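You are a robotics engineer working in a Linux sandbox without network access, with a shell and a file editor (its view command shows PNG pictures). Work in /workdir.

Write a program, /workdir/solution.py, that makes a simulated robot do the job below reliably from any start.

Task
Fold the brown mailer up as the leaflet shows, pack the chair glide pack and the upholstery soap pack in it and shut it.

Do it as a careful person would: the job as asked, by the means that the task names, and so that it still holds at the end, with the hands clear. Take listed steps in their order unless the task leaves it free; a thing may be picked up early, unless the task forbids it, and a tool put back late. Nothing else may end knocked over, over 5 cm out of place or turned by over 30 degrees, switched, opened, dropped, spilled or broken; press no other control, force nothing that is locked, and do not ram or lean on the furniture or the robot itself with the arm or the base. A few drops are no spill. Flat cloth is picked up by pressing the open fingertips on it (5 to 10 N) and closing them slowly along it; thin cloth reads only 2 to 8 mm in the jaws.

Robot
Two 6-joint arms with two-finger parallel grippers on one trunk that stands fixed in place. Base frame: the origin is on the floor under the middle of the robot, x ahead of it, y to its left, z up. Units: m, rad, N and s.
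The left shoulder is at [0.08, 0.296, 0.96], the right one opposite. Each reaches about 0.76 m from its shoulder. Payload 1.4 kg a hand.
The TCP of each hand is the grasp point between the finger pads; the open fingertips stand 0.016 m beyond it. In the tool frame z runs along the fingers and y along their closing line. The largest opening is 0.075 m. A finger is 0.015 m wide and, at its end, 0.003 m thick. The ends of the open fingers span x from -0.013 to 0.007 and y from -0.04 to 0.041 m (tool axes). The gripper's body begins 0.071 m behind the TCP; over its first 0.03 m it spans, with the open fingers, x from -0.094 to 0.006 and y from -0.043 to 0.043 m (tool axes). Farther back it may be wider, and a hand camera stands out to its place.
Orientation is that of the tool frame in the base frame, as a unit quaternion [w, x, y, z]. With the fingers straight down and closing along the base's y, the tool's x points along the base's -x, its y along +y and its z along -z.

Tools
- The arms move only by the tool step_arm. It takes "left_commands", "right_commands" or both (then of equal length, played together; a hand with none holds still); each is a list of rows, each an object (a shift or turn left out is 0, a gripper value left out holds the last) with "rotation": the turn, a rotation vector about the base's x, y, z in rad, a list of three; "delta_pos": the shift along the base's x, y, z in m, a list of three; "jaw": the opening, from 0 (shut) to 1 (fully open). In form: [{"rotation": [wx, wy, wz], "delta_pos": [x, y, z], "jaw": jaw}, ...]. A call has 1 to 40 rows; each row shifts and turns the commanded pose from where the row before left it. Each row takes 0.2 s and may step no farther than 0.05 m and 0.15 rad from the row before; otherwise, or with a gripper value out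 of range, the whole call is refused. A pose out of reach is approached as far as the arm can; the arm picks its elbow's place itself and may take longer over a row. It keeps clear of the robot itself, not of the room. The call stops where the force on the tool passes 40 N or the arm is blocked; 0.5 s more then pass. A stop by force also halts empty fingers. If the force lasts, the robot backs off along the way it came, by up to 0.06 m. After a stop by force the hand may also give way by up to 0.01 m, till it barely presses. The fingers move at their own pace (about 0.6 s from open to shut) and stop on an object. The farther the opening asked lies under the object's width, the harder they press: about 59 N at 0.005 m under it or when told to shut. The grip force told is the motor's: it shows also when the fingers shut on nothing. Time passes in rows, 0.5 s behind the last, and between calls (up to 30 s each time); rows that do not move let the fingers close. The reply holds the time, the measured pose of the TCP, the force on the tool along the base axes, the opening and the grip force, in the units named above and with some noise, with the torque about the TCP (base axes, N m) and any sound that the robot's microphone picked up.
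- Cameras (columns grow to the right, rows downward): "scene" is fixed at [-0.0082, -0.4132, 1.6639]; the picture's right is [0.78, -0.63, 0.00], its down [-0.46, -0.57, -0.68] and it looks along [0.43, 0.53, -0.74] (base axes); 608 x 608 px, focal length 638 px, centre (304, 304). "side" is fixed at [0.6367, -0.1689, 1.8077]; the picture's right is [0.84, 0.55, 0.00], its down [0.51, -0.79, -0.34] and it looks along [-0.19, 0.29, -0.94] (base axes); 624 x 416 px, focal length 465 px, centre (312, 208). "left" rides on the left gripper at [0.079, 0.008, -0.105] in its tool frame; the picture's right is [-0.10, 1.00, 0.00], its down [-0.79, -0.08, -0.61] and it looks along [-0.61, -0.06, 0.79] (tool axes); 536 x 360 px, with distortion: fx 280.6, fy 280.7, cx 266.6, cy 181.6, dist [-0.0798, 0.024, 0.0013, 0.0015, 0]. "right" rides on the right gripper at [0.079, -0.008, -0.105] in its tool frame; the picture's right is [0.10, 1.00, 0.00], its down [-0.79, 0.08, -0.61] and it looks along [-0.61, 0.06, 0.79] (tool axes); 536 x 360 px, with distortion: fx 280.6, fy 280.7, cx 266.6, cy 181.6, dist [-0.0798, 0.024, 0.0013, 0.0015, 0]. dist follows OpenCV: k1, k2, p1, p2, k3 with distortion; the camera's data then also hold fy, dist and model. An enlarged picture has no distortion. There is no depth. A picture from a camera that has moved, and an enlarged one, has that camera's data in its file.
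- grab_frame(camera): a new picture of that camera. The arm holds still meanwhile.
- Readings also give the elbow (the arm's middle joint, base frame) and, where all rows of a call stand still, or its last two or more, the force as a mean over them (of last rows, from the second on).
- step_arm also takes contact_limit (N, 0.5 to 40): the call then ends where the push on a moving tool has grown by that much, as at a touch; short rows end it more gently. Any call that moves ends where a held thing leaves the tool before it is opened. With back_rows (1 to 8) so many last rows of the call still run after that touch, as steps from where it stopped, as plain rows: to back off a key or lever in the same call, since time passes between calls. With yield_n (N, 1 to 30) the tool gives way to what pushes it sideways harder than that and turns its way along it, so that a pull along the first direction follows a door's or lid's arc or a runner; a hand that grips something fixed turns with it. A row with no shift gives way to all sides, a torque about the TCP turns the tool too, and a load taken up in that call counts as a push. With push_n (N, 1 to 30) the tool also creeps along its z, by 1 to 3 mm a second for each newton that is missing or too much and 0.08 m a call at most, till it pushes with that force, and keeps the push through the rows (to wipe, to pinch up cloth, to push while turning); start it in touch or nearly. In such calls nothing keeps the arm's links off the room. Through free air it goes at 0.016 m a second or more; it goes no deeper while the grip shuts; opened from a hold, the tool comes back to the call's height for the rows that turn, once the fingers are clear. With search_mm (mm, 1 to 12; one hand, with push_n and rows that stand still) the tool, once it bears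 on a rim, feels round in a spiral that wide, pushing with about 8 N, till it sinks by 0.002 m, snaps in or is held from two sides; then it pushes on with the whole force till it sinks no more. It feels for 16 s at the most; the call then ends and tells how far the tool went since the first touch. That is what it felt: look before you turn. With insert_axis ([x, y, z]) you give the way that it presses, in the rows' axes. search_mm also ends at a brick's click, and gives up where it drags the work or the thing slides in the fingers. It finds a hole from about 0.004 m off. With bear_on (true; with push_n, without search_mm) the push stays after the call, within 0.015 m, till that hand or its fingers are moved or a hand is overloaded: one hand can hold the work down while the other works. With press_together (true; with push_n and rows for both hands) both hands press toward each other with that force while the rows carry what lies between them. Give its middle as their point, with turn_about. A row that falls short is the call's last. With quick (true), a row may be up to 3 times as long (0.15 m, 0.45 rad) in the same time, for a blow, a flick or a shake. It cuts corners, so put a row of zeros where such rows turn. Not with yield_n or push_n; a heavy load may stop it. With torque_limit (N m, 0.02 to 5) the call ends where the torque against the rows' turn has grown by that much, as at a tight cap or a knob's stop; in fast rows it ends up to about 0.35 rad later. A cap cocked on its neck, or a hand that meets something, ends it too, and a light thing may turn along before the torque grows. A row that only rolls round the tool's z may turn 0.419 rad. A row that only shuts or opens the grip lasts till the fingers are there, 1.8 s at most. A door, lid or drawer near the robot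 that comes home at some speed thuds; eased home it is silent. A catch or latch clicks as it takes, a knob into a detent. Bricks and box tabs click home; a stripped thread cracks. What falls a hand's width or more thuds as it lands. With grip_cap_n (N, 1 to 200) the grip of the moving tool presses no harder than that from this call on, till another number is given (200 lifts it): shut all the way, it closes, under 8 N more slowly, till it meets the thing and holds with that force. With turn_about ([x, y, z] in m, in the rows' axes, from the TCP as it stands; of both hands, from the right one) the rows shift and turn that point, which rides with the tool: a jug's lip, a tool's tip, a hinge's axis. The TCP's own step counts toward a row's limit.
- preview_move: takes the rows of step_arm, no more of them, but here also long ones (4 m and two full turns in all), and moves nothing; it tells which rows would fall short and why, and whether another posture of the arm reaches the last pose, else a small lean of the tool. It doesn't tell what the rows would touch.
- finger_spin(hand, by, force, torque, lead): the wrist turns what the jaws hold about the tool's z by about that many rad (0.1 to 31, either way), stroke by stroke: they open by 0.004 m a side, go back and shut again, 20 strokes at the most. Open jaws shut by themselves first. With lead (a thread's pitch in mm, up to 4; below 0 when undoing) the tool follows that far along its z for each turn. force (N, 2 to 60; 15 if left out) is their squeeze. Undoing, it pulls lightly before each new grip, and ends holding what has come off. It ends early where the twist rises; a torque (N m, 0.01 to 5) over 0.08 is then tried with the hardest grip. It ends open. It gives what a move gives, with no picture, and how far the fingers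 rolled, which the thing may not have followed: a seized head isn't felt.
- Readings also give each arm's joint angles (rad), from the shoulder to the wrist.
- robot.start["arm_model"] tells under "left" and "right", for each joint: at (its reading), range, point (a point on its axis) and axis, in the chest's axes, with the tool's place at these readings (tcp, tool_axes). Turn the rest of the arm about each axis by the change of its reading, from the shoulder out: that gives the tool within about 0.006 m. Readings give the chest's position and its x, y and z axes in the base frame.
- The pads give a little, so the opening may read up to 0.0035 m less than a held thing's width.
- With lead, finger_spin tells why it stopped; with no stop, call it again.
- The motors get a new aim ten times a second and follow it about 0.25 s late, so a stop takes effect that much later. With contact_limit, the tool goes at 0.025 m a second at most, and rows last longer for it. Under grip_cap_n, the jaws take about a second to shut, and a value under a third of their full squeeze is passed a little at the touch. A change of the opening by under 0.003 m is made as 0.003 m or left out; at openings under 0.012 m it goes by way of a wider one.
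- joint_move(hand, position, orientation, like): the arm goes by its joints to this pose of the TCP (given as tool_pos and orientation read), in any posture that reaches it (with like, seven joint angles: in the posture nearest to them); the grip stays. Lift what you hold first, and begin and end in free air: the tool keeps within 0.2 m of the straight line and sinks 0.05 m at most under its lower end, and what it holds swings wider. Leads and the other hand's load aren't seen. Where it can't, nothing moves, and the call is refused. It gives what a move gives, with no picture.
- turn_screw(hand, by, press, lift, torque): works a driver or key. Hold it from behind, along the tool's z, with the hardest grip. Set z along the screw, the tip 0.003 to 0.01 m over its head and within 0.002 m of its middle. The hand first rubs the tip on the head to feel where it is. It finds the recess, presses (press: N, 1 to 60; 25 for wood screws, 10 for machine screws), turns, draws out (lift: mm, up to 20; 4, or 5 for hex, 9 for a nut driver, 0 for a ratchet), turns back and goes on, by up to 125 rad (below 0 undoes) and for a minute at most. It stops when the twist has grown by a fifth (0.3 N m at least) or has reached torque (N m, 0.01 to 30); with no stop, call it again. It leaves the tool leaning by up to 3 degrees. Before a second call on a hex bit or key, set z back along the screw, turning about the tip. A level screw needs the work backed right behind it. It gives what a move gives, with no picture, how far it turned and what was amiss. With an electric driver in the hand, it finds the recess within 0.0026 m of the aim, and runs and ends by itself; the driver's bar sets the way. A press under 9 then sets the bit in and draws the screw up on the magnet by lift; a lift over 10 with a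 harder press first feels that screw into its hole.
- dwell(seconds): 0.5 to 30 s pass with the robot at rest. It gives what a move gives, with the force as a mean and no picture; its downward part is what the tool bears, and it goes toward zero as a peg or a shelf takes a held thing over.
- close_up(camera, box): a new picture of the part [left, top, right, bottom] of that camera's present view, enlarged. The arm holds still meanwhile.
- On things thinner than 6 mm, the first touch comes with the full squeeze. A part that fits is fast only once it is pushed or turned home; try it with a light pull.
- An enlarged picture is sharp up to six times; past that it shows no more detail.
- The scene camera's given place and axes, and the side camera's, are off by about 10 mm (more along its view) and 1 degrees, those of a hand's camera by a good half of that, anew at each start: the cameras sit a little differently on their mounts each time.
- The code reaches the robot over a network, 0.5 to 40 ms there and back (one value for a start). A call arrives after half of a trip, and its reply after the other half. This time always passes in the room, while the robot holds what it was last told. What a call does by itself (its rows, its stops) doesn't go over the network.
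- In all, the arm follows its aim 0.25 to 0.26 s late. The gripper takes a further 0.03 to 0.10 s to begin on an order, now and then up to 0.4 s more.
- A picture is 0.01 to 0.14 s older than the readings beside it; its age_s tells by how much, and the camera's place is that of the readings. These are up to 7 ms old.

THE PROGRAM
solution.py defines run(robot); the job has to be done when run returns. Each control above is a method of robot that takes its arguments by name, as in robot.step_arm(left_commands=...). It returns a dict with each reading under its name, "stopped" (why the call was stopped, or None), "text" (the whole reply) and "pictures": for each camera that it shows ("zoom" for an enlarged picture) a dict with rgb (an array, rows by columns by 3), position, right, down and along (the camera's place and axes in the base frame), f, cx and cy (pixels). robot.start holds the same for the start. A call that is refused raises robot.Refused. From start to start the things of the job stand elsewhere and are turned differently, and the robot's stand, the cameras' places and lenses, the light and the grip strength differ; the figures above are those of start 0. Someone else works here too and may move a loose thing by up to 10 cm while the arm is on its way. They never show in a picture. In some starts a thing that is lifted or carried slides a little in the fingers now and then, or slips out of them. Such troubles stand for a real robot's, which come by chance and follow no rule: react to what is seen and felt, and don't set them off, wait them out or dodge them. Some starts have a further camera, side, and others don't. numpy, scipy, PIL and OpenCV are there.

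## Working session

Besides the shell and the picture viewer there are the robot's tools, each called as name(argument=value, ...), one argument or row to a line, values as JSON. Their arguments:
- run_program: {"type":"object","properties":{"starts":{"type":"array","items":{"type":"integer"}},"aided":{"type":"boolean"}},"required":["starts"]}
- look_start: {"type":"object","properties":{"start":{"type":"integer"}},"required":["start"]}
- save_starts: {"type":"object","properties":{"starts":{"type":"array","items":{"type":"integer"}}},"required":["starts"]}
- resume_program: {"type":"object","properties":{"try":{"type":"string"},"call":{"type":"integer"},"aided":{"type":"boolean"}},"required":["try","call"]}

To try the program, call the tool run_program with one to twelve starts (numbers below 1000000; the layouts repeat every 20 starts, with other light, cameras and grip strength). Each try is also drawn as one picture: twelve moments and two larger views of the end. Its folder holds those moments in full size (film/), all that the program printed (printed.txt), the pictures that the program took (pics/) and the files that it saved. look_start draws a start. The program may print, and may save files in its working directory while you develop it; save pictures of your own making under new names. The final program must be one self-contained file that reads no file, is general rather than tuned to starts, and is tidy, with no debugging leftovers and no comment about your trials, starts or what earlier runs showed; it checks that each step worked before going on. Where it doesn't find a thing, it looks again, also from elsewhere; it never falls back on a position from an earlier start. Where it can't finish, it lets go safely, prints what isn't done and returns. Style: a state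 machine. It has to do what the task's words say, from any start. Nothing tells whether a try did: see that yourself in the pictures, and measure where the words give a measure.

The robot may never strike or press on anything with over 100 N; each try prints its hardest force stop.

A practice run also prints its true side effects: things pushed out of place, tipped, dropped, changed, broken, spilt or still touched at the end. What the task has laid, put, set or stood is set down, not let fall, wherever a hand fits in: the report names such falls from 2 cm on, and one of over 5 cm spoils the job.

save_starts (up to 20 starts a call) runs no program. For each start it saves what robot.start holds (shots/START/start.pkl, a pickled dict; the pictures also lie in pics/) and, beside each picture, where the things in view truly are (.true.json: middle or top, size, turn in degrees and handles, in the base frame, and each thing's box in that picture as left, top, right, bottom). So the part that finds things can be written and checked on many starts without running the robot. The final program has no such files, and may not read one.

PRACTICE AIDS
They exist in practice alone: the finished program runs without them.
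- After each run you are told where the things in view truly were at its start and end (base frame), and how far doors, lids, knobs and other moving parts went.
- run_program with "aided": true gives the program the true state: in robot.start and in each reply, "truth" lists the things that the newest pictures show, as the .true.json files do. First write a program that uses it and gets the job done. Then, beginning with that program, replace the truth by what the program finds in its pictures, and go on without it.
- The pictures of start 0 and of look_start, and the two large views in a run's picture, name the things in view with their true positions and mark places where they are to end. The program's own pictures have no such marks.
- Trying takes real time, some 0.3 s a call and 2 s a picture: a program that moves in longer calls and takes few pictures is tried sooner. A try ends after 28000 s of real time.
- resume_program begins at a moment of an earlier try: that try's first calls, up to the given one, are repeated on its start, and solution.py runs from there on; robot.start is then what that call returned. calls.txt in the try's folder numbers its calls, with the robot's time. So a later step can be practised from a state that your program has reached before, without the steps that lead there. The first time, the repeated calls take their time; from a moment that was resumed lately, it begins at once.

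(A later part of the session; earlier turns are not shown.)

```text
truly, at the start (base frame, m): brown mailer middle [0.32, 0.158, 0.741], turned -70.0 degrees; chair glide pack middle [0.486, -0.12, 0.749], turned 67.0 degrees; brown mailer inside top [0.324, 0.159, 0.743], turned -70.0 degrees; upholstery soap pack middle [0.612, -0.172, 0.749], turned -4.0 degrees; brown mailer front wall middle [0.238, 0.128, 0.741], turned to 0.0 degrees (shut 90.0, open 0.0); brown mailer right outer wall middle [0.363, 0.041, 0.741], turned to -0.0 degrees (shut 90.0, open 0.0); brown mailer right front ear middle [0.278, 0.02, 0.741], turned to -0.0 degrees (shut 90.0, open 0.0); brown mailer back wall middle [0.403, 0.188, 0.741], turned to -0.0 degrees (shut 90.0, open 0.0); brown mailer right wall top middle [0.375, 0.008, 0.741], turned to 0.0 degrees (shut 90.0, open 0.0); brown mailer right back ear middle [0.441, 0.08, 0.741], turned to 0.0 degrees (shut 90.0, open 0.0); brown mailer left outer wall middle [0.277, 0.275, 0.741], turned to -0.0 degrees (shut 90.0, open 0.0); brown mailer left front ear middle [0.2, 0.236, 0.741], turned to -0.0 degrees (shut 90.0, open 0.0); brown mailer right inner wall middle [0.387, -0.024, 0.741], turned to 0.0 degrees (shut 90.0, open 0.0); brown mailer left back ear middle [0.362, 0.296, 0.741], turned to 0.0 degrees (shut 90.0, open 0.0); brown mailer left wall top middle [0.265, 0.308, 0.741], turned to 0.0 degrees (shut 90.0, open 0.0); brown mailer lid middle [0.484, 0.218, 0.741], turned to -0.0 degrees (shut 90.0, open 0.0)
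truly, at the end (base frame, m): brown mailer middle [0.427, 0.116, 0.741], turned -90.0 degrees; chair glide pack middle [0.428, 0.157, 0.752], turned 1.0 degrees; brown mailer inside top [0.431, 0.116, 0.743], turned -90.0 degrees; upholstery soap pack middle [0.425, 0.089, 0.752], turned 2.0 degrees; brown mailer left wall top middle [0.428, 0.207, 0.805], turned to 83.7 degrees (shut 90.0, open 0.0); brown mailer right wall top middle [0.427, 0.026, 0.804], turned to 94.0 degrees (shut 90.0, open 0.0); brown mailer left outer wall middle [0.428, 0.21, 0.773], turned to 89.6 degrees (shut 90.0, open 0.0); brown mailer left front ear middle [0.396, 0.207, 0.772], turned to 89.5 degrees (shut 90.0, open 0.0); brown mailer right outer wall middle [0.427, 0.023, 0.773], turned to 89.6 degrees (shut 90.0, open 0.0); brown mailer left lid wing middle [0.429, 0.199, 0.779], turned to 89.1 degrees (shut 90.0, open 0.0); brown mailer left inner wall middle [0.428, 0.203, 0.774], turned to 95.6 degrees (shut 90.0, open 0.0); brown mailer right lid wing middle [0.428, 0.035, 0.779], turned to 91.6 degrees (shut 90.0, open 0.0); brown mailer right inner wall middle [0.427, 0.03, 0.773], turned to 86.2 degrees (shut 90.0, open 0.0); brown mailer left back ear middle [0.459, 0.206, 0.771], turned to 89.5 degrees (shut 90.0, open 0.0); brown mailer right back ear middle [0.458, 0.026, 0.771], turned to 90.0 degrees (shut 90.0, open 0.0); teal lint roller middle [0.4, 0.505, 0.832], turned -90.0 degrees
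truly, parts that move: brown mailer front wall turns from 90 (shut) to 0 (open) degrees: 0 at the start, 0 to 90.7 on the way, 89.3 at the end; brown mailer right outer wall turns from 90 (shut) to 0 (open) degrees: -0 at the start, -0 to 90.5 on the way, 89.6 at the end; brown mailer right front ear turns from 90 (shut) to 0 (open) degrees: -0 at the start, -0 to 158.8 on the way, 89.8 at the end; brown mailer back wall turns from 90 (shut) to 0 (open) degrees: -0 at the start, -0.4 to 139.7 on the way, 91.1 at the end; brown mailer right wall top turns from 90 (shut) to 0 (open) degrees: 0 at the start, 0 to 157 on the way, 94 at the end; brown mailer right back ear turns from 90 (shut) to 0 (open) degrees: 0 at the start, -7.4 to 165.6 on the way, 90 at the end; brown mailer left outer wall turns from 90 (shut) to 0 (open) degrees: -0 at the start, -0.2 to 90 on the way, 89.6 at the end; brown mailer left front ear turns from 90 (shut) to 0 (open) degrees: -0 at the start, -0 to 166 on the way, 89.5 at the end
pack the upholstery soap pack: a motion was stopped: stopped in row 5 (right hand): the held thing left the tool; the commanded pose is now the measured one
The mailer is folded, packed and shut.

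start 140: the program ran to its end; ended at 1178 s after 363 calls; force stops 0; side effects: none; picture: runs/132_start140/film.png
truly, at the start (base frame, m): brown mailer middle [0.347, 0.242, 0.741], turned -117.0 degrees; chair glide pack middle [0.566, -0.201, 0.749], turned 147.0 degrees; brown mailer inside top [0.35, 0.24, 0.743], turned -117.0 degrees; upholstery soap pack middle [0.547, -0.025, 0.749], turned 93.0 degrees; brown mailer front wall middle [0.269, 0.282, 0.741], turned to 0.0 degrees (shut 90.0, open 0.0); brown mailer right front ear middle [0.217, 0.179, 0.741], turned to -0.0 degrees (shut 90.0, open 0.0); brown mailer right outer wall middle [0.29, 0.13, 0.741], turned to -0.0 degrees (shut 90.0, open 0.0); brown mailer left front ear middle [0.322, 0.383, 0.741], turned to -0.0 degrees (shut 90.0, open 0.0); brown mailer back wall middle [0.425, 0.201, 0.741], turned to -0.0 degrees (shut 90.0, open 0.0); brown mailer left outer wall middle [0.404, 0.353, 0.741], turned to -0.0 degrees (shut 90.0, open 0.0); brown mailer right wall top middle [0.274, 0.099, 0.741], turned to 0.0 degrees (shut 90.0, open 0.0); brown mailer right back ear middle [0.371, 0.1, 0.741], turned to 0.0 degrees (shut 90.0, open 0.0); brown mailer left wall top middle [0.42, 0.384, 0.741], turned to 0.0 degrees (shut 90.0, open 0.0); brown mailer left back ear middle [0.476, 0.304, 0.741], turned to 0.0 degrees (shut 90.0, open 0.0); brown mailer right inner wall middle [0.258, 0.069, 0.741], turned to 0.0 degrees (shut 90.0, open 0.0); brown mailer left inner wall middle [0.435, 0.414, 0.741], turned to 0.0 degrees (shut 90.0, open 0.0)
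truly, at the end (base frame, m): brown mailer middle [0.422, 0.173, 0.741], turned -89.0 degrees; chair glide pack middle [0.42, 0.214, 0.752], turned -180.0 degrees; brown mailer inside top [0.426, 0.173, 0.743], turned -89.0 degrees; upholstery soap pack middle [0.421, 0.152, 0.752], turned 1.0 degrees; brown mailer right wall top middle [0.423, 0.083, 0.804], turned to 93.8 degrees (shut 90.0, open 0.0); brown mailer left wall top middle [0.421, 0.263, 0.805], turned to 86.0 degrees (shut 90.0, open 0.0); brown mailer right outer wall middle [0.423, 0.08, 0.773], turned to 89.6 degrees (shut 90.0, open 0.0); brown mailer left outer wall middle [0.421, 0.267, 0.773], turned to 89.6 degrees (shut 90.0, open 0.0); brown mailer right front ear middle [0.391, 0.083, 0.772], turned to 90.0 degrees (shut 90.0, open 0.0); brown mailer left front ear middle [0.389, 0.263, 0.772], turned to 89.5 degrees (shut 90.0, open 0.0); brown mailer right lid wing middle [0.424, 0.091, 0.779], turned to 90.5 degrees (shut 90.0, open 0.0); brown mailer left lid wing middle [0.422, 0.256, 0.779], turned to 89.1 degrees (shut 90.0, open 0.0); brown mailer right inner wall middle [0.423, 0.086, 0.773], turned to 86.4 degrees (shut 90.0, open 0.0); brown mailer left inner wall middle [0.421, 0.26, 0.774], turned to 93.3 degrees (shut 90.0, open 0.0); brown mailer right back ear middle [0.454, 0.084, 0.771], turned to 90.0 degrees (shut 90.0, open 0.0); brown mailer left back ear middle [0.452, 0.264, 0.771], turned to 89.5 degrees (shut 90.0, open 0.0)
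truly, parts that move: brown mailer front wall turns from 90 (shut) to 0 (open) degrees: 0 at the start, 0 to 91 on the way, 89.3 at the end; brown mailer right front ear turns from 90 (shut) to 0 (open) degrees: -0 at the start, -0 to 165.9 on the way, 90 at the end; brown mailer right outer wall turns from 90 (shut) to 0 (open) degrees: -0 at the start, -0 to 90.5 on the way, 89.6 at the end; brown mailer left front ear turns from 90 (shut) to 0 (open) degrees: -0 at the start, -0 to 168.1 on the way, 89.5 at the end; brown mailer back wall turns from 90 (shut) to 0 (open) degrees: -0 at the start, -0.7 to 140.7 on the way, 91.1 at the end; brown mailer left outer wall turns from 90 (shut) to 0 (open) degrees: -0 at the start, -0.1 to 89.9 on the way, 89.6 at the end; brown mailer right wall top turns from 90 (shut) to 0 (open) degrees: 0 at the start, 0 to 157.1 on the way, 93.8 at the end; brown mailer right back ear turns from 90 (shut) to 0 (open) degrees: 0 at the start, -9.5 to 162.6 on the way, 90 at the end
The mailer is folded, packed and shut.

start 141: the program ran to its end; ended at 1157 s after 356 calls; force stops 0; side effects: none; picture: runs/132_start141/film.png
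truly, at the start (base frame, m): brown mailer middle [0.411, 0.241, 0.741], turned -68.0 degrees; chair glide pack middle [0.586, -0.086, 0.749], turned 142.0 degrees; brown mailer inside top [0.415, 0.242, 0.743], turned -68.0 degrees; upholstery soap pack middle [0.65, -0.194, 0.749], turned -49.0 degrees; brown mailer front wall middle [0.33, 0.208, 0.741], turned to 0.0 degrees (shut 90.0, open 0.0); brown mailer right front ear middle [0.375, 0.102, 0.741], turned to -0.0 degrees (shut 90.0, open 0.0); brown mailer right outer wall middle [0.459, 0.125, 0.741], turned to -0.0 degrees (shut 90.0, open 0.0); brown mailer left front ear middle [0.288, 0.315, 0.741], turned to -0.0 degrees (shut 90.0, open 0.0); brown mailer right wall top middle [0.472, 0.093, 0.741], turned to 0.0 degrees (shut 90.0, open 0.0); brown mailer left outer wall middle [0.364, 0.357, 0.741], turned to -0.0 degrees (shut 90.0, open 0.0); brown mailer back wall middle [0.493, 0.274, 0.741], turned to -0.0 degrees (shut 90.0, open 0.0); brown mailer right inner wall middle [0.485, 0.061, 0.741], turned to 0.0 degrees (shut 90.0, open 0.0); brown mailer right back ear middle [0.535, 0.167, 0.741], turned to 0.0 degrees (shut 90.0, open 0.0); brown mailer left wall top middle [0.351, 0.389, 0.741], turned to 0.0 degrees (shut 90.0, open 0.0); brown mailer left back ear middle [0.448, 0.38, 0.741], turned to 0.0 degrees (shut 90.0, open 0.0); brown mailer left inner wall middle [0.338, 0.421, 0.741], turned to 0.0 degrees (shut 90.0, open 0.0)
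truly, at the end (base frame, m): brown mailer middle [0.431, 0.167, 0.741], turned -90.0 degrees; chair glide pack middle [0.436, 0.205, 0.752], turned 176.0 degrees; upholstery soap pack middle [0.439, 0.143, 0.752], turned 2.0 degrees; brown mailer right wall top middle [0.431, 0.077, 0.804], turned to 93.9 degrees (shut 90.0, open 0.0); brown mailer left wall top middle [0.431, 0.257, 0.805], turned to 86.4 degrees (shut 90.0, open 0.0); brown mailer right outer wall middle [0.431, 0.073, 0.773], turned to 89.6 degrees (shut 90.0, open 0.0); brown mailer left outer wall middle [0.431, 0.261, 0.773], turned to 89.6 degrees (shut 90.0, open 0.0); brown mailer right lid wing middle [0.432, 0.085, 0.779], turned to 89.5 degrees (shut 90.0, open 0.0); brown mailer right inner wall middle [0.431, 0.08, 0.773], turned to 86.3 degrees (shut 90.0, open 0.0); brown mailer left front ear middle [0.399, 0.257, 0.772], turned to 89.5 degrees (shut 90.0, open 0.0); brown mailer left lid wing middle [0.432, 0.249, 0.779], turned to 89.2 degrees (shut 90.0, open 0.0); brown mailer left inner wall middle [0.431, 0.253, 0.774], turned to 92.9 degrees (shut 90.0, open 0.0); brown mailer right back ear middle [0.462, 0.077, 0.771], turned to 89.6 degrees (shut 90.0, open 0.0); brown mailer left back ear middle [0.462, 0.257, 0.771], turned to 89.5 degrees (shut 90.0, open 0.0); white tray middle [0.385, -0.135, 0.752], turned -90.0 degrees; brown mailer lid middle [0.431, 0.167, 0.802], turned to 91.3 degrees (shut 90.0, open 0.0)
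truly, parts that move: brown mailer front wall turns from 90 (shut) to 0 (open) degrees: 0 at the start, 0 to 90.7 on the way, 89.2 at the end; brown mailer right front ear turns from 90 (shut) to 0 (open) degrees: -0 at the start, -0 to 166.2 on the way, 89.6 at the end; brown mailer right outer wall turns from 90 (shut) to 0 (open) degrees: -0 at the start, -0 to 90.5 on the way, 89.6 at the end; brown mailer left front ear turns from 90 (shut) to 0 (open) degrees: -0 at the start, -0 to 170.9 on the way, 89.5 at the end; brown mailer right wall top turns from 90 (shut) to 0 (open) degrees: 0 at the start, 0 to 157 on the way, 93.9 at the end; brown mailer left outer wall turns from 90 (shut) to 0 (open) degrees: -0 at the start, -0.2 to 89.9 on the way, 89.6 at the end; brown mailer back wall turns from 90 (shut) to 0 (open) degrees: -0 at the start, -0.7 to 139.8 on the way, 91.2 at the end; brown mailer right inner wall turns from 90 (shut) to 0 (open) degrees: 0 at the start, 0 to 109.4 on the way, 86.3 at the end
The mailer is folded, packed and shut.

start 142: the program ran to its end; ended at 1157 s after 355 calls; force stops 0; side effects: none; picture: runs/132_start142/film.png
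truly, at the start (base frame, m): brown mailer middle [0.246, 0.178, 0.741], turned -94.0 degrees; chair glide pack middle [0.518, -0.243, 0.749], turned -131.0 degrees; brown mailer inside top [0.25, 0.178, 0.743], turned -94.0 degrees; upholstery soap pack middle [0.508, -0.078, 0.749], turned 26.0 degrees; brown mailer back wall middle [0.334, 0.171, 0.741], turned to -0.0 degrees (shut 90.0, open 0.0); brown mailer right back ear middle [0.324, 0.057, 0.741], turned to 0.0 degrees (shut 90.0, open 0.0); brown mailer left back ear middle [0.341, 0.286, 0.741], turned to 0.0 degrees (shut 90.0, open 0.0); brown mailer lid middle [0.42, 0.165, 0.741], turned to -0.0 degrees (shut 90.0, open 0.0); brown mailer right outer wall middle [0.237, 0.053, 0.741], turned to -0.0 degrees (shut 90.0, open 0.0); brown mailer front wall middle [0.159, 0.185, 0.741], turned to 0.0 degrees (shut 90.0, open 0.0); brown mailer left outer wall middle [0.256, 0.303, 0.741], turned to -0.0 degrees (shut 90.0, open 0.0); brown mailer right wall top middle [0.234, 0.018, 0.741], turned to 0.0 degrees (shut 90.0, open 0.0); brown mailer right lid wing middle [0.413, 0.06, 0.741], turned to 0.0 degrees (shut 90.0, open 0.0); brown mailer left lid wing middle [0.429, 0.27, 0.741], turned to 0.0 degrees (shut 90.0, open 0.0); brown mailer left wall top middle [0.258, 0.337, 0.741], turned to 0.0 degrees (shut 90.0, open 0.0); brown mailer right front ear middle [0.151, 0.07, 0.741], turned to -0.0 degrees (shut 90.0, open 0.0)
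truly, at the end (base frame, m): brown mailer middle [0.436, 0.119, 0.741], turned -88.0 degrees; chair glide pack middle [0.433, 0.158, 0.752], turned -178.0 degrees; brown mailer inside top [0.44, 0.12, 0.743], turned -88.0 degrees; upholstery soap pack middle [0.438, 0.093, 0.752], turned 2.0 degrees; brown mailer left wall top middle [0.433, 0.21, 0.805], turned to 86.2 degrees (shut 90.0, open 0.0); brown mailer right wall top middle [0.439, 0.029, 0.804], turned to 91.5 degrees (shut 90.0, open 0.0); brown mailer left outer wall middle [0.433, 0.213, 0.773], turned to 89.6 degrees (shut 90.0, open 0.0); brown mailer right outer wall middle [0.439, 0.026, 0.773], turned to 89.6 degrees (shut 90.0, open 0.0); brown mailer left front ear middle [0.401, 0.209, 0.772], turned to 89.5 degrees (shut 90.0, open 0.0); brown mailer right front ear middle [0.407, 0.029, 0.772], turned to 90.0 degrees (shut 90.0, open 0.0); brown mailer left lid wing middle [0.434, 0.202, 0.779], turned to 89.1 degrees (shut 90.0, open 0.0); brown mailer left inner wall middle [0.433, 0.206, 0.774], turned to 93.1 degrees (shut 90.0, open 0.0); brown mailer right lid wing middle [0.44, 0.038, 0.779], turned to 90.3 degrees (shut 90.0, open 0.0); brown mailer right inner wall middle [0.439, 0.033, 0.773], turned to 88.7 degrees (shut 90.0, open 0.0); brown mailer left back ear middle [0.464, 0.211, 0.771], turned to 89.5 degrees (shut 90.0, open 0.0); brown mailer right back ear middle [0.47, 0.031, 0.771], turned to 90.0 degrees (shut 90.0, open 0.0)
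truly, parts that move: brown mailer back wall turns from 90 (shut) to 0 (open) degrees: -0 at the start, -0.5 to 140.2 on the way, 91.1 at the end; brown mailer right back ear turns from 90 (shut) to 0 (open) degrees: 0 at the start, -8.4 to 161.2 on the way, 90 at the end; brown mailer left back ear turns from 90 (shut) to 0 (open) degrees: 0 at the start, -8.4 to 159.3 on the way, 89.5 at the end; brown mailer lid turns from 90 (shut) to 0 (open) degrees: -0 at the start, -10.5 to 91.3 on the way, 91.3 at the end; brown mailer right outer wall turns from 90 (shut) to 0 (open) degrees: -0 at the start, -0 to 90.5 on the way, 89.6 at the end; brown mailer front wall turns from 90 (shut) to 0 (open) degrees: 0 at the start, 0 to 90.9 on the way, 89.3 at the end; brown mailer left outer wall turns from 90 (shut) to 0 (open) degrees: -0 at the start, -0.2 to 90 on the way, 89.6 at the end; brown mailer right wall top turns from 90 (shut) to 0 (open) degrees: 0 at the start, 0 to 157.1 on the way, 91.5 at the end
The mailer is folded, packed and shut.
```

```bash
cd /workdir; cp solution.py dev/final_b_11of12.py; tail -15 runs/132_start138/calls.txt | cut -c1-400; ls runs/132_start138 runs/132_start138/pics | tail -30
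```

```text
238 806.3 s step_arm
239 808.5 s step_arm
240 811.4 s step_arm
241 816.2 s step_arm
242 819.0 s step_arm
243 820.9 s step_arm
244 822.9 s step_arm
245 829.3 s step_arm
246 832.6 s step_arm
247 832.7 s grab_frame
248 832.8 s grab_frame
249 839.1 s step_arm
250 840.6 s step_arm
251 841.8 s step_arm
252 844.7 s step_arm
197_right.json
197_right.png
214_left.json
214_left.png
215_right.json
215_right.png
217_left.json
217_left.png
218_right.json
218_right.png
224_left.json
224_left.png
225_right.json
225_right.png
240_left.json
240_left.png
241_right.json
241_right.png
256_left.json
256_left.png
257_right.json
257_right.png
272_left.json
272_left.png
273_right.json
273_right.png
288_left.json
288_left.png
289_right.json
289_right.png
```

View /workdir/runs/132_start138/film.png

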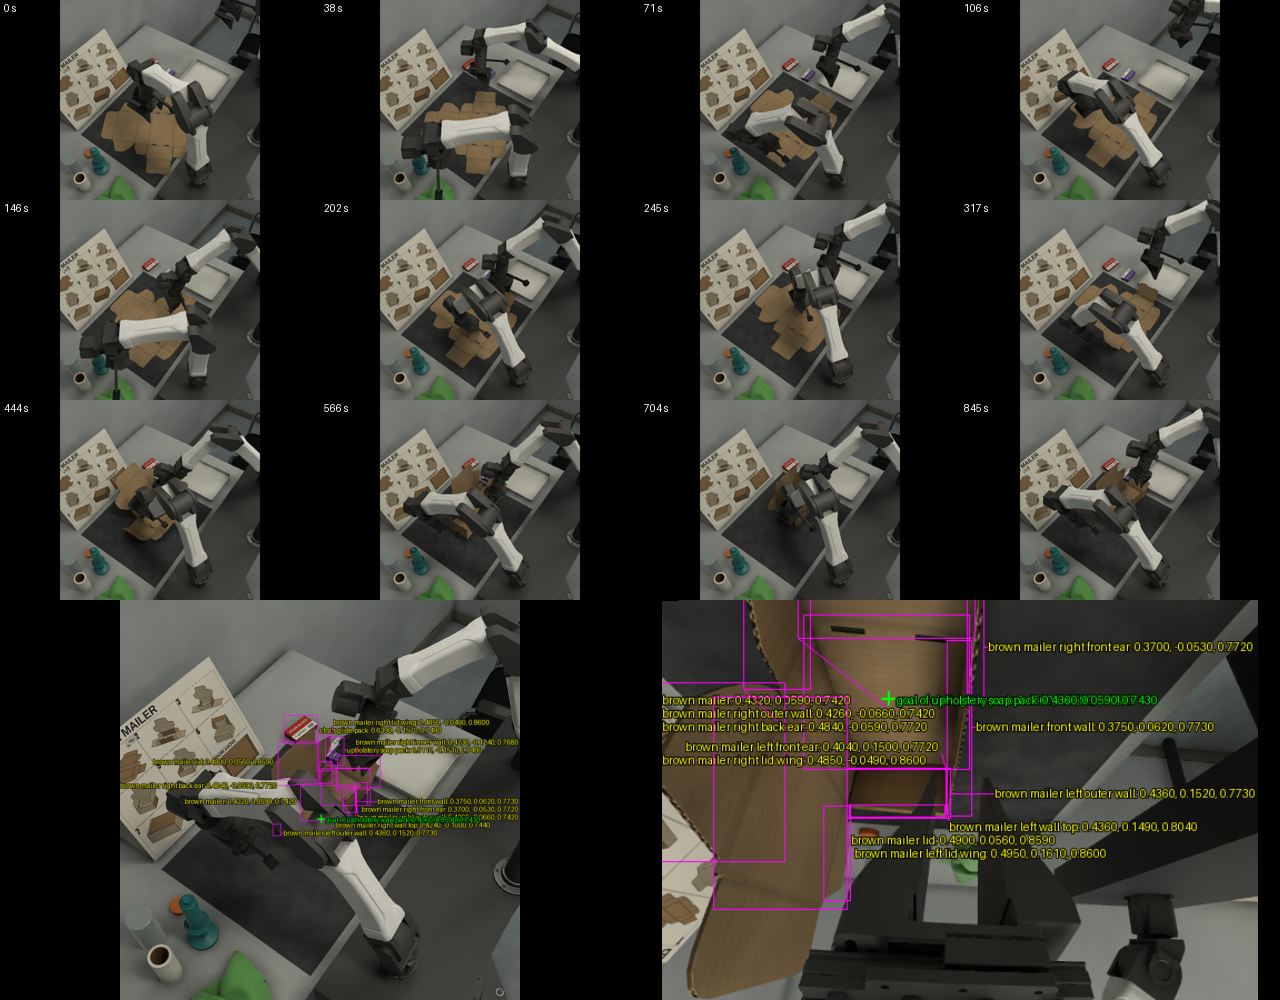

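```bash
cd /workdir/dev; cat c7_job.py
```

```text
# ------------------------------------------------------------------ the job

FRONT_END, BACK_END = -1, 1
END = {FRONT_END: "front", BACK_END: "back"}
SWIVELS = (0, 0.5, -0.5)
COMFORTABLE_REACH = 0.6

# The outline of the shut fingers, in millimetres from their tip.
SHUT_FINGERS = np.vstack([np.linspace(a, b, 12) * (1, s, 1) for s in (1, -1) for a, b in (
    ((7, 2, 0), (9, 8, -29)), ((-6, 2, 0), (-34, 8, -29)), ((9, 8, -29), (10, 22, -70)),
    ((-34, 8, -29), (-83, 22, -70)))])


def touching(box, name, u, v, tool, gap=0.0):
    """Where the shut fingertips are when the fingers just touch a panel's outer face, and the way into it."""
    axes = box.frame(name)[0]
    points = SHUT_FINGERS @ (axes.T @ tool).T + (u, v, 0)
    outline = PANELS[name][3].astype(np.float32)
    over = [cv2.pointPolygonTest(outline, (point[0], point[1]), False) >= 0 for point in points]
    return box.on(name, u, v, -points[over, 2].max() - gap), axes[:, 2]


def outer_pad(box, s, u, z, roll, pitch, opening):
    """The pose in which the end of the outer finger's pad is at (u, z), across a side wall."""
    return box.at(s * (u - opening / 2 * cos(roll)), 0, z + opening / 2 * sin(roll)), box.hand(s * roll, pitch)


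def tipped(box, tilt, lift):
    """The mailer with its floor tilted, standing on its front wall's edge, which rises by the angle lift."""
    axes = box.axes @ rot_x(rad(tilt))
    crease = box.at(0, -119 + 62.5 * cos(lift), 62.5 * sin(lift))
    return Mailer(crease + 0.0565 * axes[:, 1], axes, box.angles)


def carried(pose, before, after):
    """Where a hand must be that held the mailer in this pose before it was moved."""
    change = after.axes @ before.axes.T
    return after.centre + change @ (pose[0] - before.centre), change @ pose[1]


def overlooking(tip, tool):
    """The pose short of a grasp from which the hand's camera sees the whole of a pack."""
    return tip + 0.055 * EZ - 0.045 * tool[:, 2] * (1, 1, 0), tool


class Job(Hands):
    """The steps of the job, each with its own motions."""

    def __init__(self, robot):
        super().__init__(robot)
        self.found = self.calibrated = self.pressed = False
        self.locked = set()
        self.slides = 0
        self.packs = [Pack("chair glide pack", (0.085, 0.05, 0.019), "red"),
                      Pack("upholstery soap pack", (0.075, 0.045, 0.018), "purple")]

    def held_creases(self):
        """The creases that the locked side walls hold, which need no measuring."""
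        return [name for name in CREASES for s in self.locked
                if name in END.values() or name.startswith(NAME[s]) and "wing" not in name]

    def check(self, *moved):
        self.look(moved, self.held_creases())

    def expect(self, angles):
        self.box = self.box.bent(angles)

    def site(self, x, beside, turned=0.0):
        """The mailer at that distance from the robot, that far left of the mat's middle and turned to the right."""
        return Mailer(vec(x, self.mat[1] + beside, self.box.centre[2]), rot_z(-rad(90 + turned)), self.box.angles)

    def far_left(self):
        """From 0 to 1: how hard it is for the right hand to reach the mat."""
        return np.interp(self.mat[1], (0.2, 0.3), (0, 1))

    def site_for(self, s):
        """Where the mailer stands while this hand works on its side."""
        if s == LEFT:
            return self.site(WORK_X, -0.08, -4 * self.far_left())
        return self.site(WORK_X, np.clip(0.2 - self.mat[1], -0.07, -0.005))

    def flat_site(self):
        """Where the flat blank has most room; with its right flap raised it can lie farther right."""
        return self.site(min(WORK_X, self.mat[0] - 0.085), -0.07 if self.box.flap(RIGHT) > 30 else -0.015)

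    def lies_at(self, site, slack=1.0):
        return (np.linalg.norm(site.centre - self.box.centre) < 0.016 * np.sqrt(slack)
                and abs(wrap(site.yaw - self.box.yaw)) < 0.08 * slack)

    def slide(self, s, site):
        """Slide the mailer to a site by the wall that this hand holds, and hold it down there."""
        path, start = self.path(s).line(force=np.zeros(3), rows=2), self.box
        grasp = path.tip, path.tool
        rows = np.linalg.norm(site.centre - start.centre) / 0.008 + abs(wrap(site.yaw - start.yaw)) / 0.05
        for f in parts(1 + int(rows)):
            path.line(*carried(grasp, start, start.toward(site, f)), rows=1)
        self.box = Mailer(site.centre, site.axes, start.angles)
        self.go(path.wait(2).line(force=-10 * EZ, rows=2).wait(2))

    def free_hands(self):
        if self.holding:
            for s in list(self.holding):
                self.let_go(s)
            self.check()

    # Finding the blank and laying it ready

    def find(self):
        self.box = None
        for swivel in SWIVELS:
            self.stand_by(swivel)
            for camera in ("left", "right", "scene"):
                view = self.view(camera)
                blank = blank_in_view(find_blank(view, TABLE_GUESS), view)
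                if blank is not None:
                    self.box = Mailer(vec(*blank.centre[:2], TABLE_GUESS), rot_z(blank.yaw))
                    self.sight_blank(3)
                    self.found = True
                    return
        raise Unfinished("the mailer was not found")

    def centred(self):
        """Tell whether the blank lies at its site; if it slides badly, near it will do."""
        return self.lies_at(self.flat_site(), 1 + self.slides // 3)

    def centre(self):
        """Slide the blank to its site under the fingertips: of both hands, or of the left one past a raised flap.

        The card falls behind the fingers, so they aim beyond the site.
        """
        start, site = self.box, self.flat_site()
        distance = np.linalg.norm(site.centre - start.centre) + 0.12 * abs(wrap(site.yaw - start.yaw))
        goal = start.toward(site, 1.18 + 0.004 / distance)
        self.slides += 1
        spots = {s: [(s * 122, 0), (s * 114, 86), (s * 104, 185)] for s in self.arms}
        if start.flap(RIGHT) > 30:
            spots = {LEFT: [(0, 52)]}

        def pose(s, choice, box, height=3):
            spot, lean = choice
            return box.at(*spot, height), leaning_home(self.arms[s], start.toward(goal, 0.5).at(*spot, 0), lean)

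        chosen = {s: easiest(self.arms[s], [(spot, lean) for lean in (12, 24, 36) for spot in spots[s]],
                             lambda choice: [pose(s, choice, box, z) for box in (start, goal) for z in (3, 70)])
                  for s in spots}
        self.fly(*(self.path(s).grip(0).travel(*pose(s, chosen[s], start, 70)) for s in chosen))
        paths = {s: self.path(s).line(*pose(s, chosen[s], start, 15), rows=4).line(*pose(s, chosen[s], start), rows=3)
                 .line(force=-6 * EZ, rows=3) for s in chosen}
        ends = {s: pose(s, chosen[s], goal)[0] for s in chosen}
        for s, path in paths.items():
            path.line(force=-6 * EZ + 3 * (ends[s] - path.tip) / max(np.linalg.norm(ends[s] - path.tip), 0.005), rows=2)
            for f in parts(14):
                path.line(*pose(s, chosen[s], start.toward(goal, f)), rows=1)
        self.box = Mailer(site.centre, site.axes, start.angles)
        self.go(*(path.wait(2) for path in paths.values()))
        lags = {s: (ends[s] - self.arms[s].tip()[0]) * (1, 1, 0) for s in chosen}
        self.go(*(self.path(s).line(ends[s] + lags[s], rows=3).wait(2).line(ends[s], force=-6 * EZ, rows=1)
                  .line(force=np.zeros(3), rows=2).line(ends[s] + 0.07 * EZ, rows=4) for s in chosen))
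        self.look(fixed=CREASES)

    def calibrate_fully(self):
        self.stand_by()
        self.sight_blank(8)
        sighted = self.box
        self.look(fixed=CREASES)
        self.calibrated = np.linalg.norm(self.box.centre - sighted.centre) < 0.005

    # Folding

    def stroke_flap(self, s, *strokes):
        """Hold the floor down and move the edge of an inner wall with the pad of the outer finger.

        Each part of a stroke gives the pad's place, its push inward and downward, and the number of rows.
        """
        box = self.box
        if self.holding.get(-s) != "floor":
            self.press(-s, -s * 30, 10)

        def pad(u, z):
            return outer_pad(box, s, u, z, 7, pitch, 45)

        pitch = easiest(self.arms[s], (0, 10, 20, 30), lambda pitch: [
            outer_pad(box, s, u, z, 7, pitch, 45) for u, z in ((229, 0), (135, 40), (200, 100))])
        self.fly(self.path(s).grip(45).swing(*pad(229, 70)))
        for stroke in strokes:
            path = self.path(s).line(*pad(229, 8)).wait(1)
            for u, z, inward, down, rows in stroke:
                path.line(*pad(u, z), force=box.way(-s * inward, 0, -down), rows=rows)
            self.go(path)
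        self.go(self.backed_out(self.path(s), 0.1))

    def crease_flap(self, s):
        """Lift the edge off the mat and push it inward, so slowly that only the first of two close creases gives.

        A first short lift leaves the edge a little above the mat, where the pad gets a better hold on it.
        """
        lift = [(228, 0, 0, 2.5, 4), (223, 0, 4, 2, 5), (223, -1, 3, 7, 3), (222, -1, 6, 7, 2), (222, 0, 5, 1, 2),
                (221, 20, 4.2, 0, 2)]
        self.stroke_flap(s, [*lift, (220, 24, 4.2, 0, 4), (223, 8, 1, 0, 4), (231, 8, 0, 0, 2)],
                         [*lift, (213, 43, 4.2, 0.4, 5), (206, 51, 5.2, 1.3, 10), (198, 52, 6.5, 2.2, 16),
                          (184, 60, 3, 1.5, 4), (184, 60, 3, 1.5, 2), (220, 55, 0, 0, 4)])
        self.expect({NAME[s] + " top": 20})
        self.check(NAME[s] + " top")

    def raise_flap(self, s):
        """Reach under the creased inner wall and bend it up, so that it can be taken hold of."""
        arc = [(160 + 63 * cos(angle), 63 * sin(angle) - 20, 2 * (angle < 60), 0, 1)
               for angle in np.linspace(20, 100, 15)]
        self.stroke_flap(s, [(228, 1, 0, 0, 1), *arc, (136, 36, 1.5, 0, 3), (136, 36, 1.5, 0, 8), (165, 42, 0, 0, 3),
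                             (207, 36, 0, 0, 4)])
        self.expect({NAME[s] + " top": 55 - self.box.angles[NAME[s] + " inner"]})
        self.slides = 0
        self.let_go(-s)
        self.check(NAME[s] + " top")

    def fold_front_and_back(self):
        """Carry the blank tilted by its left flap, crease the front wall, and swing the back wall over."""
        start = self.box
        site = self.site(WORK_X - 0.015, -0.075, np.interp(self.mat[1], (0.17, 0.3), (0, 10)))
        goal = self.site_for(LEFT)
        flap = max(start.flap(LEFT), 66)

        def on_flap(box, pitch, off=0.0, angle=flap):
            """The flap is held steeper than it rests, which keeps the wrist over the mat."""
            tool = box.hand(flap - 88, pitch)
            return box.at(-157 - 36 * cos(angle), 15, 1.5 + 36 * sin(angle)) - off * tool[:, 2], tool

        pitch = easiest(self.arms[LEFT], (-2, 4, 10, 16), lambda pitch: [
            on_flap(box, pitch, off) for box in (start, site, goal) for off in (0, 0.05)])
        self.pinch(LEFT, *on_flap(start, pitch, angle=(flap + start.flap(LEFT)) / 2), 58, 0.05, "flap")
        grasp = on_flap(start, pitch)

        def tilt(path, box, angle, lift):
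            return path.line(*carried(grasp, start, tipped(box, angle, lift)), rows=1)

        def behind_lid(floor, angle, back, v):
            """The pose of the right hand's shut fingers behind the lid."""
            steep = angle + back
            rise, swing = np.interp(steep, (95, 130), (28, 42)), np.interp(steep, (55, 155), (15, 20))
            roll = np.interp(steep, (55, 155), (20, 70))
            tool = site.axes @ tool_axes(vec(-cos(rise) * cos(swing), cos(rise) * sin(swing), -sin(rise)),
                                         vec(0, -cos(roll), -sin(roll)))
            return floor.bent({"back": back}).on("lid", 52, v, np.interp(steep, (55, 120, 155), (-14, -7, -3))), tool

        def swing_back(first, last):
            """The fingers stay above the wing till they lie along the lid; then they push nearer to its crease."""
            path = self.path(RIGHT)
            for back in sweep(first, last, 16):
                path.line(*behind_lid(site, 0, back, np.interp(back, (124, 153), (220, 165))), rows=1)
            return path

        left = self.path(LEFT)
        for f in parts(12):
            tilt(left, start.toward(site, f), 30 * f, 30 * f)
        self.box = site
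        self.go(left.wait(1))

        pin, tool = site.at(35, -85, 3), site.hand(20, 9, 85)
        self.go(self.come_to(RIGHT, pin - 0.025 * tool[:, 2], tool, 0, 0.055))
        left = self.path(LEFT)
        for f in parts(6):
            tilt(left, site, 30 + 10 * f, 30 - 30 * f)
        self.go(left, self.path(RIGHT).line(pin, rows=6).line(force=-8 * EZ, rows=3).wait(1))
        left = self.path(LEFT)
        for angle in sweep(40, 55, 8):
            tilt(left, site, angle, 0)
        self.go(left.wait(2))
        self.robot.dwell(seconds=15)
        left = self.path(LEFT)
        for f in parts(5):
            tilt(left, site, 55 - f, 28 * f)
        self.go(left, self.backed_out(self.path(RIGHT).wait(2).line(force=np.zeros(3), rows=2), 0.11).wait(1))

        self.go(self.come_to(RIGHT, *behind_lid(tipped(site, 54, 28), 54, -9, 250), 0, 0.1))
        left, right = self.path(LEFT), self.path(RIGHT)
        for f in parts(16):
            angle, lift = 54 * (1 - f), 28 * max(0, 1 - 2 * f)
            tilt(left, site, angle, lift)
            right.line(*behind_lid(tipped(site, angle, lift), angle, 99 * f - 9, max(220, 250 - 45 * f)), rows=1)
        self.go(left.wait(2), right.wait(2))
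        self.go(swing_back(90, 157).wait(2))
        self.robot.dwell(seconds=25)
        right = swing_back(157, 80)
        self.go(right.line(right.tip - 0.09 * right.tool[:, 2]))
        self.rest(RIGHT)
        left = self.path(LEFT)
        for f in parts(8):
            tilt(left, site.toward(goal, f), 0, 0)
        self.go(left.wait(1))
        self.box = goal.bent({"front": 29, "back": 81})
        self.let_go(LEFT)
        self.check("front", "back")

    def hold_front(self, s):
        """Stand the front wall upright with this hand, slide the mailer to where the other works, and hold it."""
        if self.holding.get(s) == "front wall":
            return
        self.free_hands()

        def pose(box, angle, off=0.0):
            box = box.bent({"front": angle})
            return (box.on("front", s * 50, -84.5, THICK / 2 - off),
                    box.frame("front")[0] @ rot_x(HALF_PI) @ box.axes.T @ box.hand(s * 29, 0, s * 90))

        box, resting = self.box, self.box.angles["front"]
        angle = max(resting, min(resting + 30, 62))
        self.pinch(s, *pose(box, angle, 28 * np.tan(rad(angle - resting))), 41, 0.055, "front wall")
        path = self.path(s).line(*pose(box, angle), rows=3).line(force=-6 * EZ * (angle < 80), rows=2)
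        for step in sweep(angle, 91, 6):
            path.line(*pose(box, step))
        self.go(path)
< truncated lines 312-572 >
...       planned = self.grasp_for(pack, least_room)
            if not self.sight_pack(pack, planned):
                continue
            grasp = self.grasp_for(pack, 0.004 if planned else least_room)
            if planned and grasp:
                break
            if not grasp:
                far = np.linalg.norm(away) > COMFORTABLE_REACH + 0.05
                (self.draw_pack if far else self.turn_pack)(pack)
                self.find_pack(pack)
        else:
            raise Unfinished(f"the {pack.name} cannot be taken hold of")
        tip, tool, lean = grasp
        if np.linalg.norm(turn_of(tool @ arm.tip(planned=True)[1].T)) > 0.3:
            self.fly(self.path(RIGHT).travel(*overlooking(tip, tool)))
        self.take(pack, tip, tool)
        self.go(self.path(RIGHT).line(tip + 0.055 * EZ))
        return lean

    def take(self, pack, tip, tool):
        """Lower the open fingers round a pack, shut them, and check that they hold it by its width."""
        self.go(self.path(RIGHT).line(tip + 0.025 * EZ, tool).line(tip, speed=0.03).wait(2))
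        self.go(self.path(RIGHT).grip(0, 7), grip_cap_n=30)
        self.holding[RIGHT], pack.taken_at = pack, (tip, tool)
        if abs(self.arms[RIGHT].width + 0.001 - pack.size[1]) > 0.005:
            raise Unfinished(f"the {pack.name} was missed")

    def set_down(self, pack, tip, tool):
        """Lower the held pack till it bears on the mailer's floor, and let go of it."""
        path = self.path(RIGHT).line(tip + 0.012 * EZ, tool)
        self.go(path.wait(2))
        tip = tip + np.clip(path.tip - self.arms[RIGHT].tip()[0], -0.006, 0.006) * (0.7, 0.7, 0)
        path = self.path(RIGHT).line(tip, speed=0.02).line(force=-1.5 * EZ, rows=2).wait(1)
        self.go(path.line(force=np.zeros(3), rows=1).line(path.tip + 0.001 * EZ))
        self.go(self.path(RIGHT).grip(1000 * pack.size[1] + 9, 5))
        del self.holding[RIGHT]

    def lies_inside(self, pack, u, roll):
        """Look down into the mailer and tell whether a pack lies on its floor."""
        box = self.box
        self.fly(self.path(RIGHT).line(box.at(u, -6, 105), box.hand(roll, 31), speed=0.08).grip(75, 2))
        view = self.view("right")
        return pack.locate([view.hide(box.walls_toward(view.place))], box.centre[2] + THICK / 1000,
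                           lambda point: np.all(np.abs(box.local(point)[:2]) < (85, 60)))

    def stow(self, pack, u, roll):
        """Set a pack down on the mailer's floor, clear of where the wings and the tuck flap come in."""
        self.make_room()
        box = self.box
        if pack.taken_at is None or not self.lies_inside(pack, u, roll):
            lean = self.pick(pack)
            pitch = np.clip(lean, 29, 36 - roll / 4)
            tool, z = box.hand(roll, pitch), 7 + 40 * sin(abs(lean - pitch)) + 25 * sin(roll)
            path = self.path(RIGHT).travel(box.at(225, -8, z + 85), tool)
            self.go(path.line(box.at(u, 0, z + 80), speed=0.1).wait(2))
            self.set_down(pack, box.at(u, 5, z), tool)
        pack.packed = self.lies_inside(pack, u, roll)
        corners = box.local(pack.corners())
        if pack.packed and (np.abs(corners[:, 0]).max() > 80 or corners[:, 1].min() < -51):
            skew = wrap(2 * (pack.yaw - box.yaw - HALF_PI)) / 2
            tool, z = box.hand(roll, 32), 8 + 25 * sin(roll)
            self.go(self.path(RIGHT).grip(1000 * pack.size[1] + 14, 2))
            self.take(pack, box.at(*box.local(pack.centre)[:2] + (0, 3), z), rot_z(np.clip(skew, -0.3, 0.3)) @ tool)
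            self.set_down(pack, box.at(u, 5, z), tool)
            pack.packed = self.lies_inside(pack, u, roll)
        self.fly(self.path(RIGHT).line(box.at(195, -20, 135), speed=0.12))
        self.check()

    # Shutting

    def hold_side(self, s, site=None):
        """Take a side wall between the fingers, slide the mailer to its site and hold it down."""
        if self.holding.get(s) == "side wall":
            return
        self.free_hands()
        self.pinch(s, self.box.at(s * 89.8, -17, 43), self.box.hand(s * 2, 40), 38, 0.052, "side wall", 0.006, 0.013)
        self.slide(s, site or (self.site_for(LEFT) if s == RIGHT else self.site(WORK_X, -0.08)))
        self.check()

    def fold_tuck(self):
        self.hold_side(LEFT)
        start = self.box

        def pose(tuck, lid):
            box = start.bent({"tuck": tuck, "lid": lid})
            return (box.on("tuck", 48, 259.5),
                    box.frame("tuck")[0] @ tool_axes(-vec(sin(65), cos(65), 0), vec(cos(65), -sin(65), 0)))

        tuck, lid = start.angles["tuck"], start.angles["lid"]
        self.pinch(RIGHT, *pose(tuck, lid), 52, 0.07, "tuck flap")
        path = self.path(RIGHT)
        for f in parts(12):
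            path.line(*pose(tuck + f * (105 - tuck), lid + f * (-25 - lid)))
        self.go(path.wait(2))
        self.robot.dwell(seconds=15)
        path = self.path(RIGHT)
        for f in parts(6):
            path.line(*pose(105 - 45 * f, 25 * f - 25))
        self.go(path.wait(1).grip(38, 4).line(path.tip - 0.07 * path.tool[:, 2]), may_lose=True)
        del self.holding[RIGHT]
        self.expect({"tuck": 58, "lid": 0})
        self.check("tuck")

    def fold_wing(self, s):
        self.hold_side(-s)
        name, box = NAME[s] + " wing", self.box

        def pose(angle):
            tool = box.hand(s * np.interp(angle, (0, 160), (46, 55)), np.interp(angle, (0, 90, 160), (10, 35, 50)))
            return {name: angle}, s * 121, 182, tool

        first = box.angles[name] - 4
        self.push_over(s, name, pose, first, 162, lambda angle: 2.3 * min(1, (angle - first) / 20))
        self.expect({name: 88})
        self.check(name)

    def shut(self):
        """Straddle lid and tuck flap with one hand, bring the flap in behind the front wall, and press the lid home."""
        self.free_hands()
        box, arm = self.box, self.arms[LEFT]
        # One finger of the right hand bears on the side wall, clear of the lid; the other hangs outside.
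        top, tool = box.at(96, 0, 60.5), box.hand(45, 15)
        path = self.come_to(RIGHT, top + 0.015 * EZ, tool, 16, 0.05)
        self.go(path.line(top, rows=4).line(force=-14 * EZ, rows=3).wait(1))
        self.holding[RIGHT] = "wall's top"

        def tool_at(pitch):
            return box.axes @ rot_x(rad(pitch)) @ box.axes.T @ box.hand(-22, 0, -90)

        def straddle(lid, tuck, down, pitch, slack):
            bent, across = box.bent({"lid": lid, "tuck": tuck}), box.way(0, cos(pitch), sin(pitch))
            front, normal = bent.on("tuck", 0, 229.5 + down, 0), bent.frame("lid")[0][:, 2]
            opening = np.clip(1000 * (bent.on("lid", 0, 0, 0) - front) @ normal / (across @ normal) + slack, 10, 72)
            return front + across * opening / 2000, tool_at(pitch), opening

        def on_lid(lid, along, opening, pitch):
            rear = box.bent({"lid": lid}).on("lid", 0, 119.4 + along, 0)
            return rear - box.way(0, cos(pitch), sin(pitch)) * opening / 2000, tool_at(pitch), opening

        def follow(offset, tip, tool, opening, down):
            """Go on to a pose; give the offset that makes up for how far the hand was pushed off it."""
            self.go(self.path(LEFT).grip(opening).line(tip + offset, tool, force=-down * EZ, rows=3).wait(1),
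                    may_lose=True)
            return np.clip(0.85 * offset + 0.6 * (tip - arm.tip()[0]), -0.025, 0.025)

        # Each stage: lid, tuck flap, the front finger's place on it, pitch, slack in the jaws, and the push down.
        # Once both fingertips bear on the card, the hand rolls with the lid so that they need not slide.
        stages = np.array([(box.angles["lid"], box.angles["tuck"], 33, 6, 18, 0), (7, 88, 33, 5, 18, 3),
                           (9, 102, 35, 3, 13, 3.5), (12, 109, 38, 3, 1, 4), (22, 119, 44, 3, -1, 5.5),
                           (35, 122, 44, 8, -1, 5), (51, 123, 44, 21, -1, 4), (66, 123, 43, 35, -1, 3.5)])
        tip, tool, opening = straddle(*stages[0, :5])
        above = tip + 0.023 * EZ
        self.fly(self.path(LEFT).grip(opening).swing(above + box.way(-0.1, 0, 0), tool).line(above))
        offset = np.zeros(3)
        for before, after in zip(stages, stages[1:]):
            for stage in before + np.outer(parts(3), after - before):
                offset = follow(offset, *straddle(*stage[:5]), stage[5])
        for stage in ((71, 69, 45, 24), (72, 69, 54, 14), (74, 68, 66, 7), (79, 66, 72, 5), (85, 64, 72, 5),
                      (90, 64, 72, 5)):
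            offset = follow(offset, *on_lid(*stage), 4.5)
        self.go(self.path(LEFT).line(force=-5 * EZ, rows=2).wait(3))
        self.robot.dwell(seconds=20)
        path = self.path(LEFT).line(force=np.zeros(3), rows=2)
        self.go(path.line(path.tip + 0.09 * EZ), may_lose=True)
        self.expect({"lid": 90, "tuck": 89, "left wing": 89, "right wing": 89})
        self.let_go(RIGHT)
        self.check_lid()

    def check_lid(self):
        """Measure the lid; where it seems to have sunk between the walls, it is shut."""
        self.check("lid")
        self.expect({"lid": min(self.box.angles["lid"], 90)})

    def press_lid(self):
        """Press the lid the rest of the way down, near its front edge."""
        top, tool = self.box.on("lid", 0, 212, 0), self.box.hand(-20, 15)
        path = self.come_to(LEFT, top + 0.008 * EZ, tool, 0, 0.06).line(self.box.at(0, -36, 64), force=-6 * EZ, rows=8)
        self.go(path.wait(2))
        self.robot.dwell(seconds=20)
        self.go(self.backed_out(self.path(LEFT).line(force=np.zeros(3), rows=2), 0.14))
        self.expect({"lid": 90})
        self.check_lid()
        self.pressed = True

    # After a step has failed

    def withdraw(self):
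        """Let go of everything, setting a pack down first, and take both hands up."""
        for s in sorted(self.arms, key=lambda s: s in self.holding):
            arm, held = self.arms[s], self.holding.pop(s, None)
            if isinstance(held, Pack) and arm.width > 0.015:
                self.put_back(*held.taken_at)
            arm.give_in()
            self.go(self.path(s).wait(3), may_lose=True)
            path = self.path(s).grip(1000 * arm.width + 20, 4)
            if path.tip[2] < TABLE_GUESS + 0.12:
                path.reachable_part(path.tip - path.tool[:, 2] * 0.11)
            self.go(path, may_lose=True)

    def put_back(self, tip, tool):
        """Set the held pack down where it was taken from."""
        path = self.path(RIGHT)
        if np.linalg.norm((path.tip - tip)[:2]) > 0.05:
            path.reachable_part(vec(*path.tip[:2], tip[2] + 0.09)).travel(tip + 0.055 * EZ, tool)
        self.go(path.line(tip + 0.012 * EZ, tool).line(tip, speed=0.02).wait(2), may_lose=True)

    def search(self):
        """Look for the mailer from farther away, from one place after the other, and measure it anew."""
        loose = [name for name in CREASES if name not in self.held_creases() and "inner" not in name]
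        last = self.box
        for swivel in SWIVELS:
            self.stand_by(swivel)
            self.box = find_nearby(last, [self.view(NAME[s]) for s in self.arms])
            if attempt(self, "look again", partial(self.check, *loose)):
                return
            self.box = last
        raise Unfinished("the mailer was lost from sight")

    def recover(self):
        self.withdraw()
        if self.calibrated:
            self.search()
        else:
            self.found = False


class State:
    """A state of the job: what is done in it, when it is over, and the state to go back to if it fails."""

    def __init__(self, name, act, is_over, back_to=None, tries=3):
        self.name, self.act, self.is_over = name, act, is_over
        self.back_to, self.tries = back_to or name, tries


def make_states(job):
    def bent(name, least):
        return lambda: job.box.angles[name] >= least

    def flap_bent(s, least):
        return lambda: job.box.flap(s) >= least

    def first_folds(s):
        crease = State(f"crease the {NAME[s]} flap", partial(job.crease_flap, s), flap_bent(s, 12), tries=8)
        lift = State(f"raise the {NAME[s]} flap", partial(job.raise_flap, s), flap_bent(s, 42), crease.name, 4)
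        return [crease, lift]

    states = [State("find the mailer", job.find, lambda: job.found, tries=5),
              State("lay it ready", job.centre, job.centred, "find the mailer", 5),
              State("calibrate", job.calibrate_fully, lambda: job.calibrated and job.centred(), "find the mailer"),
              *first_folds(RIGHT),
              State("make room on the left", job.centre, job.centred, tries=4),
              *first_folds(LEFT),
              State("fold the front and back walls", job.fold_front_and_back, bent("back", 55))]
    for s in (LEFT, RIGHT):
        side = NAME[s]
        states += [State(f"fold the {side} {END[end]} ear", partial(job.fold_ear, s, end),
                         bent(f"{side} {END[end]} ear", 78)) for end in (BACK_END, FRONT_END)]
        states += [State(f"fold the {side} flap", partial(job.fold_flap, s), flap_bent(s, 88)),
                   State(f"stand the back wall up for the {side} wall", partial(job.straighten_back, s),
                         bent("back", 79)),
                   State(f"lock the {side} wall", partial(job.roll_side, s), lambda s=s: s in job.locked,
                         f"fold the {side} back ear", 5)]
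    states += [State(f"pack the {pack.name}", partial(job.stow, pack, u, roll), lambda pack=pack: pack.packed, tries=5)
               for pack, u, roll in zip(job.packs, (-37, 27), (12, 0))]
    return states + [State("fold the left wing", partial(job.fold_wing, LEFT), bent("left wing", 78)),
                     State("fold the tuck flap", job.fold_tuck, bent("tuck", 45)),
                     State("fold the right wing", partial(job.fold_wing, RIGHT), bent("right wing", 78)),
                     State("shut the lid", job.shut, bent("lid", 70), "fold the left wing"),
                     State("press the lid home", job.press_lid, lambda: job.pressed and job.box.angles["lid"] >= 84)]


def attempt(job, name, act):
    """Do something; tell whether it ran to its end."""
    try:
        act()
    except (Unfinished, job.robot.Refused) as trouble:
        print(f"{name}: {trouble}")
        return False
    return True


def work(job, states, index=0):
    """Go through the states; give those that are left undone."""
    names = [state.name for state in states]
    while index < len(states):
        state = states[index]
        if state.is_over():
            index += 1
            continue
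        if not state.tries:
            break
        state.tries -= 1
        job.enter(state, index)
        if not (attempt(job, state.name, state.act) or any(attempt(job, "recover", job.recover) for _ in range(3))):
            break
        if not state.is_over():
            index = names.index(state.back_to)
    return names[index:]
```

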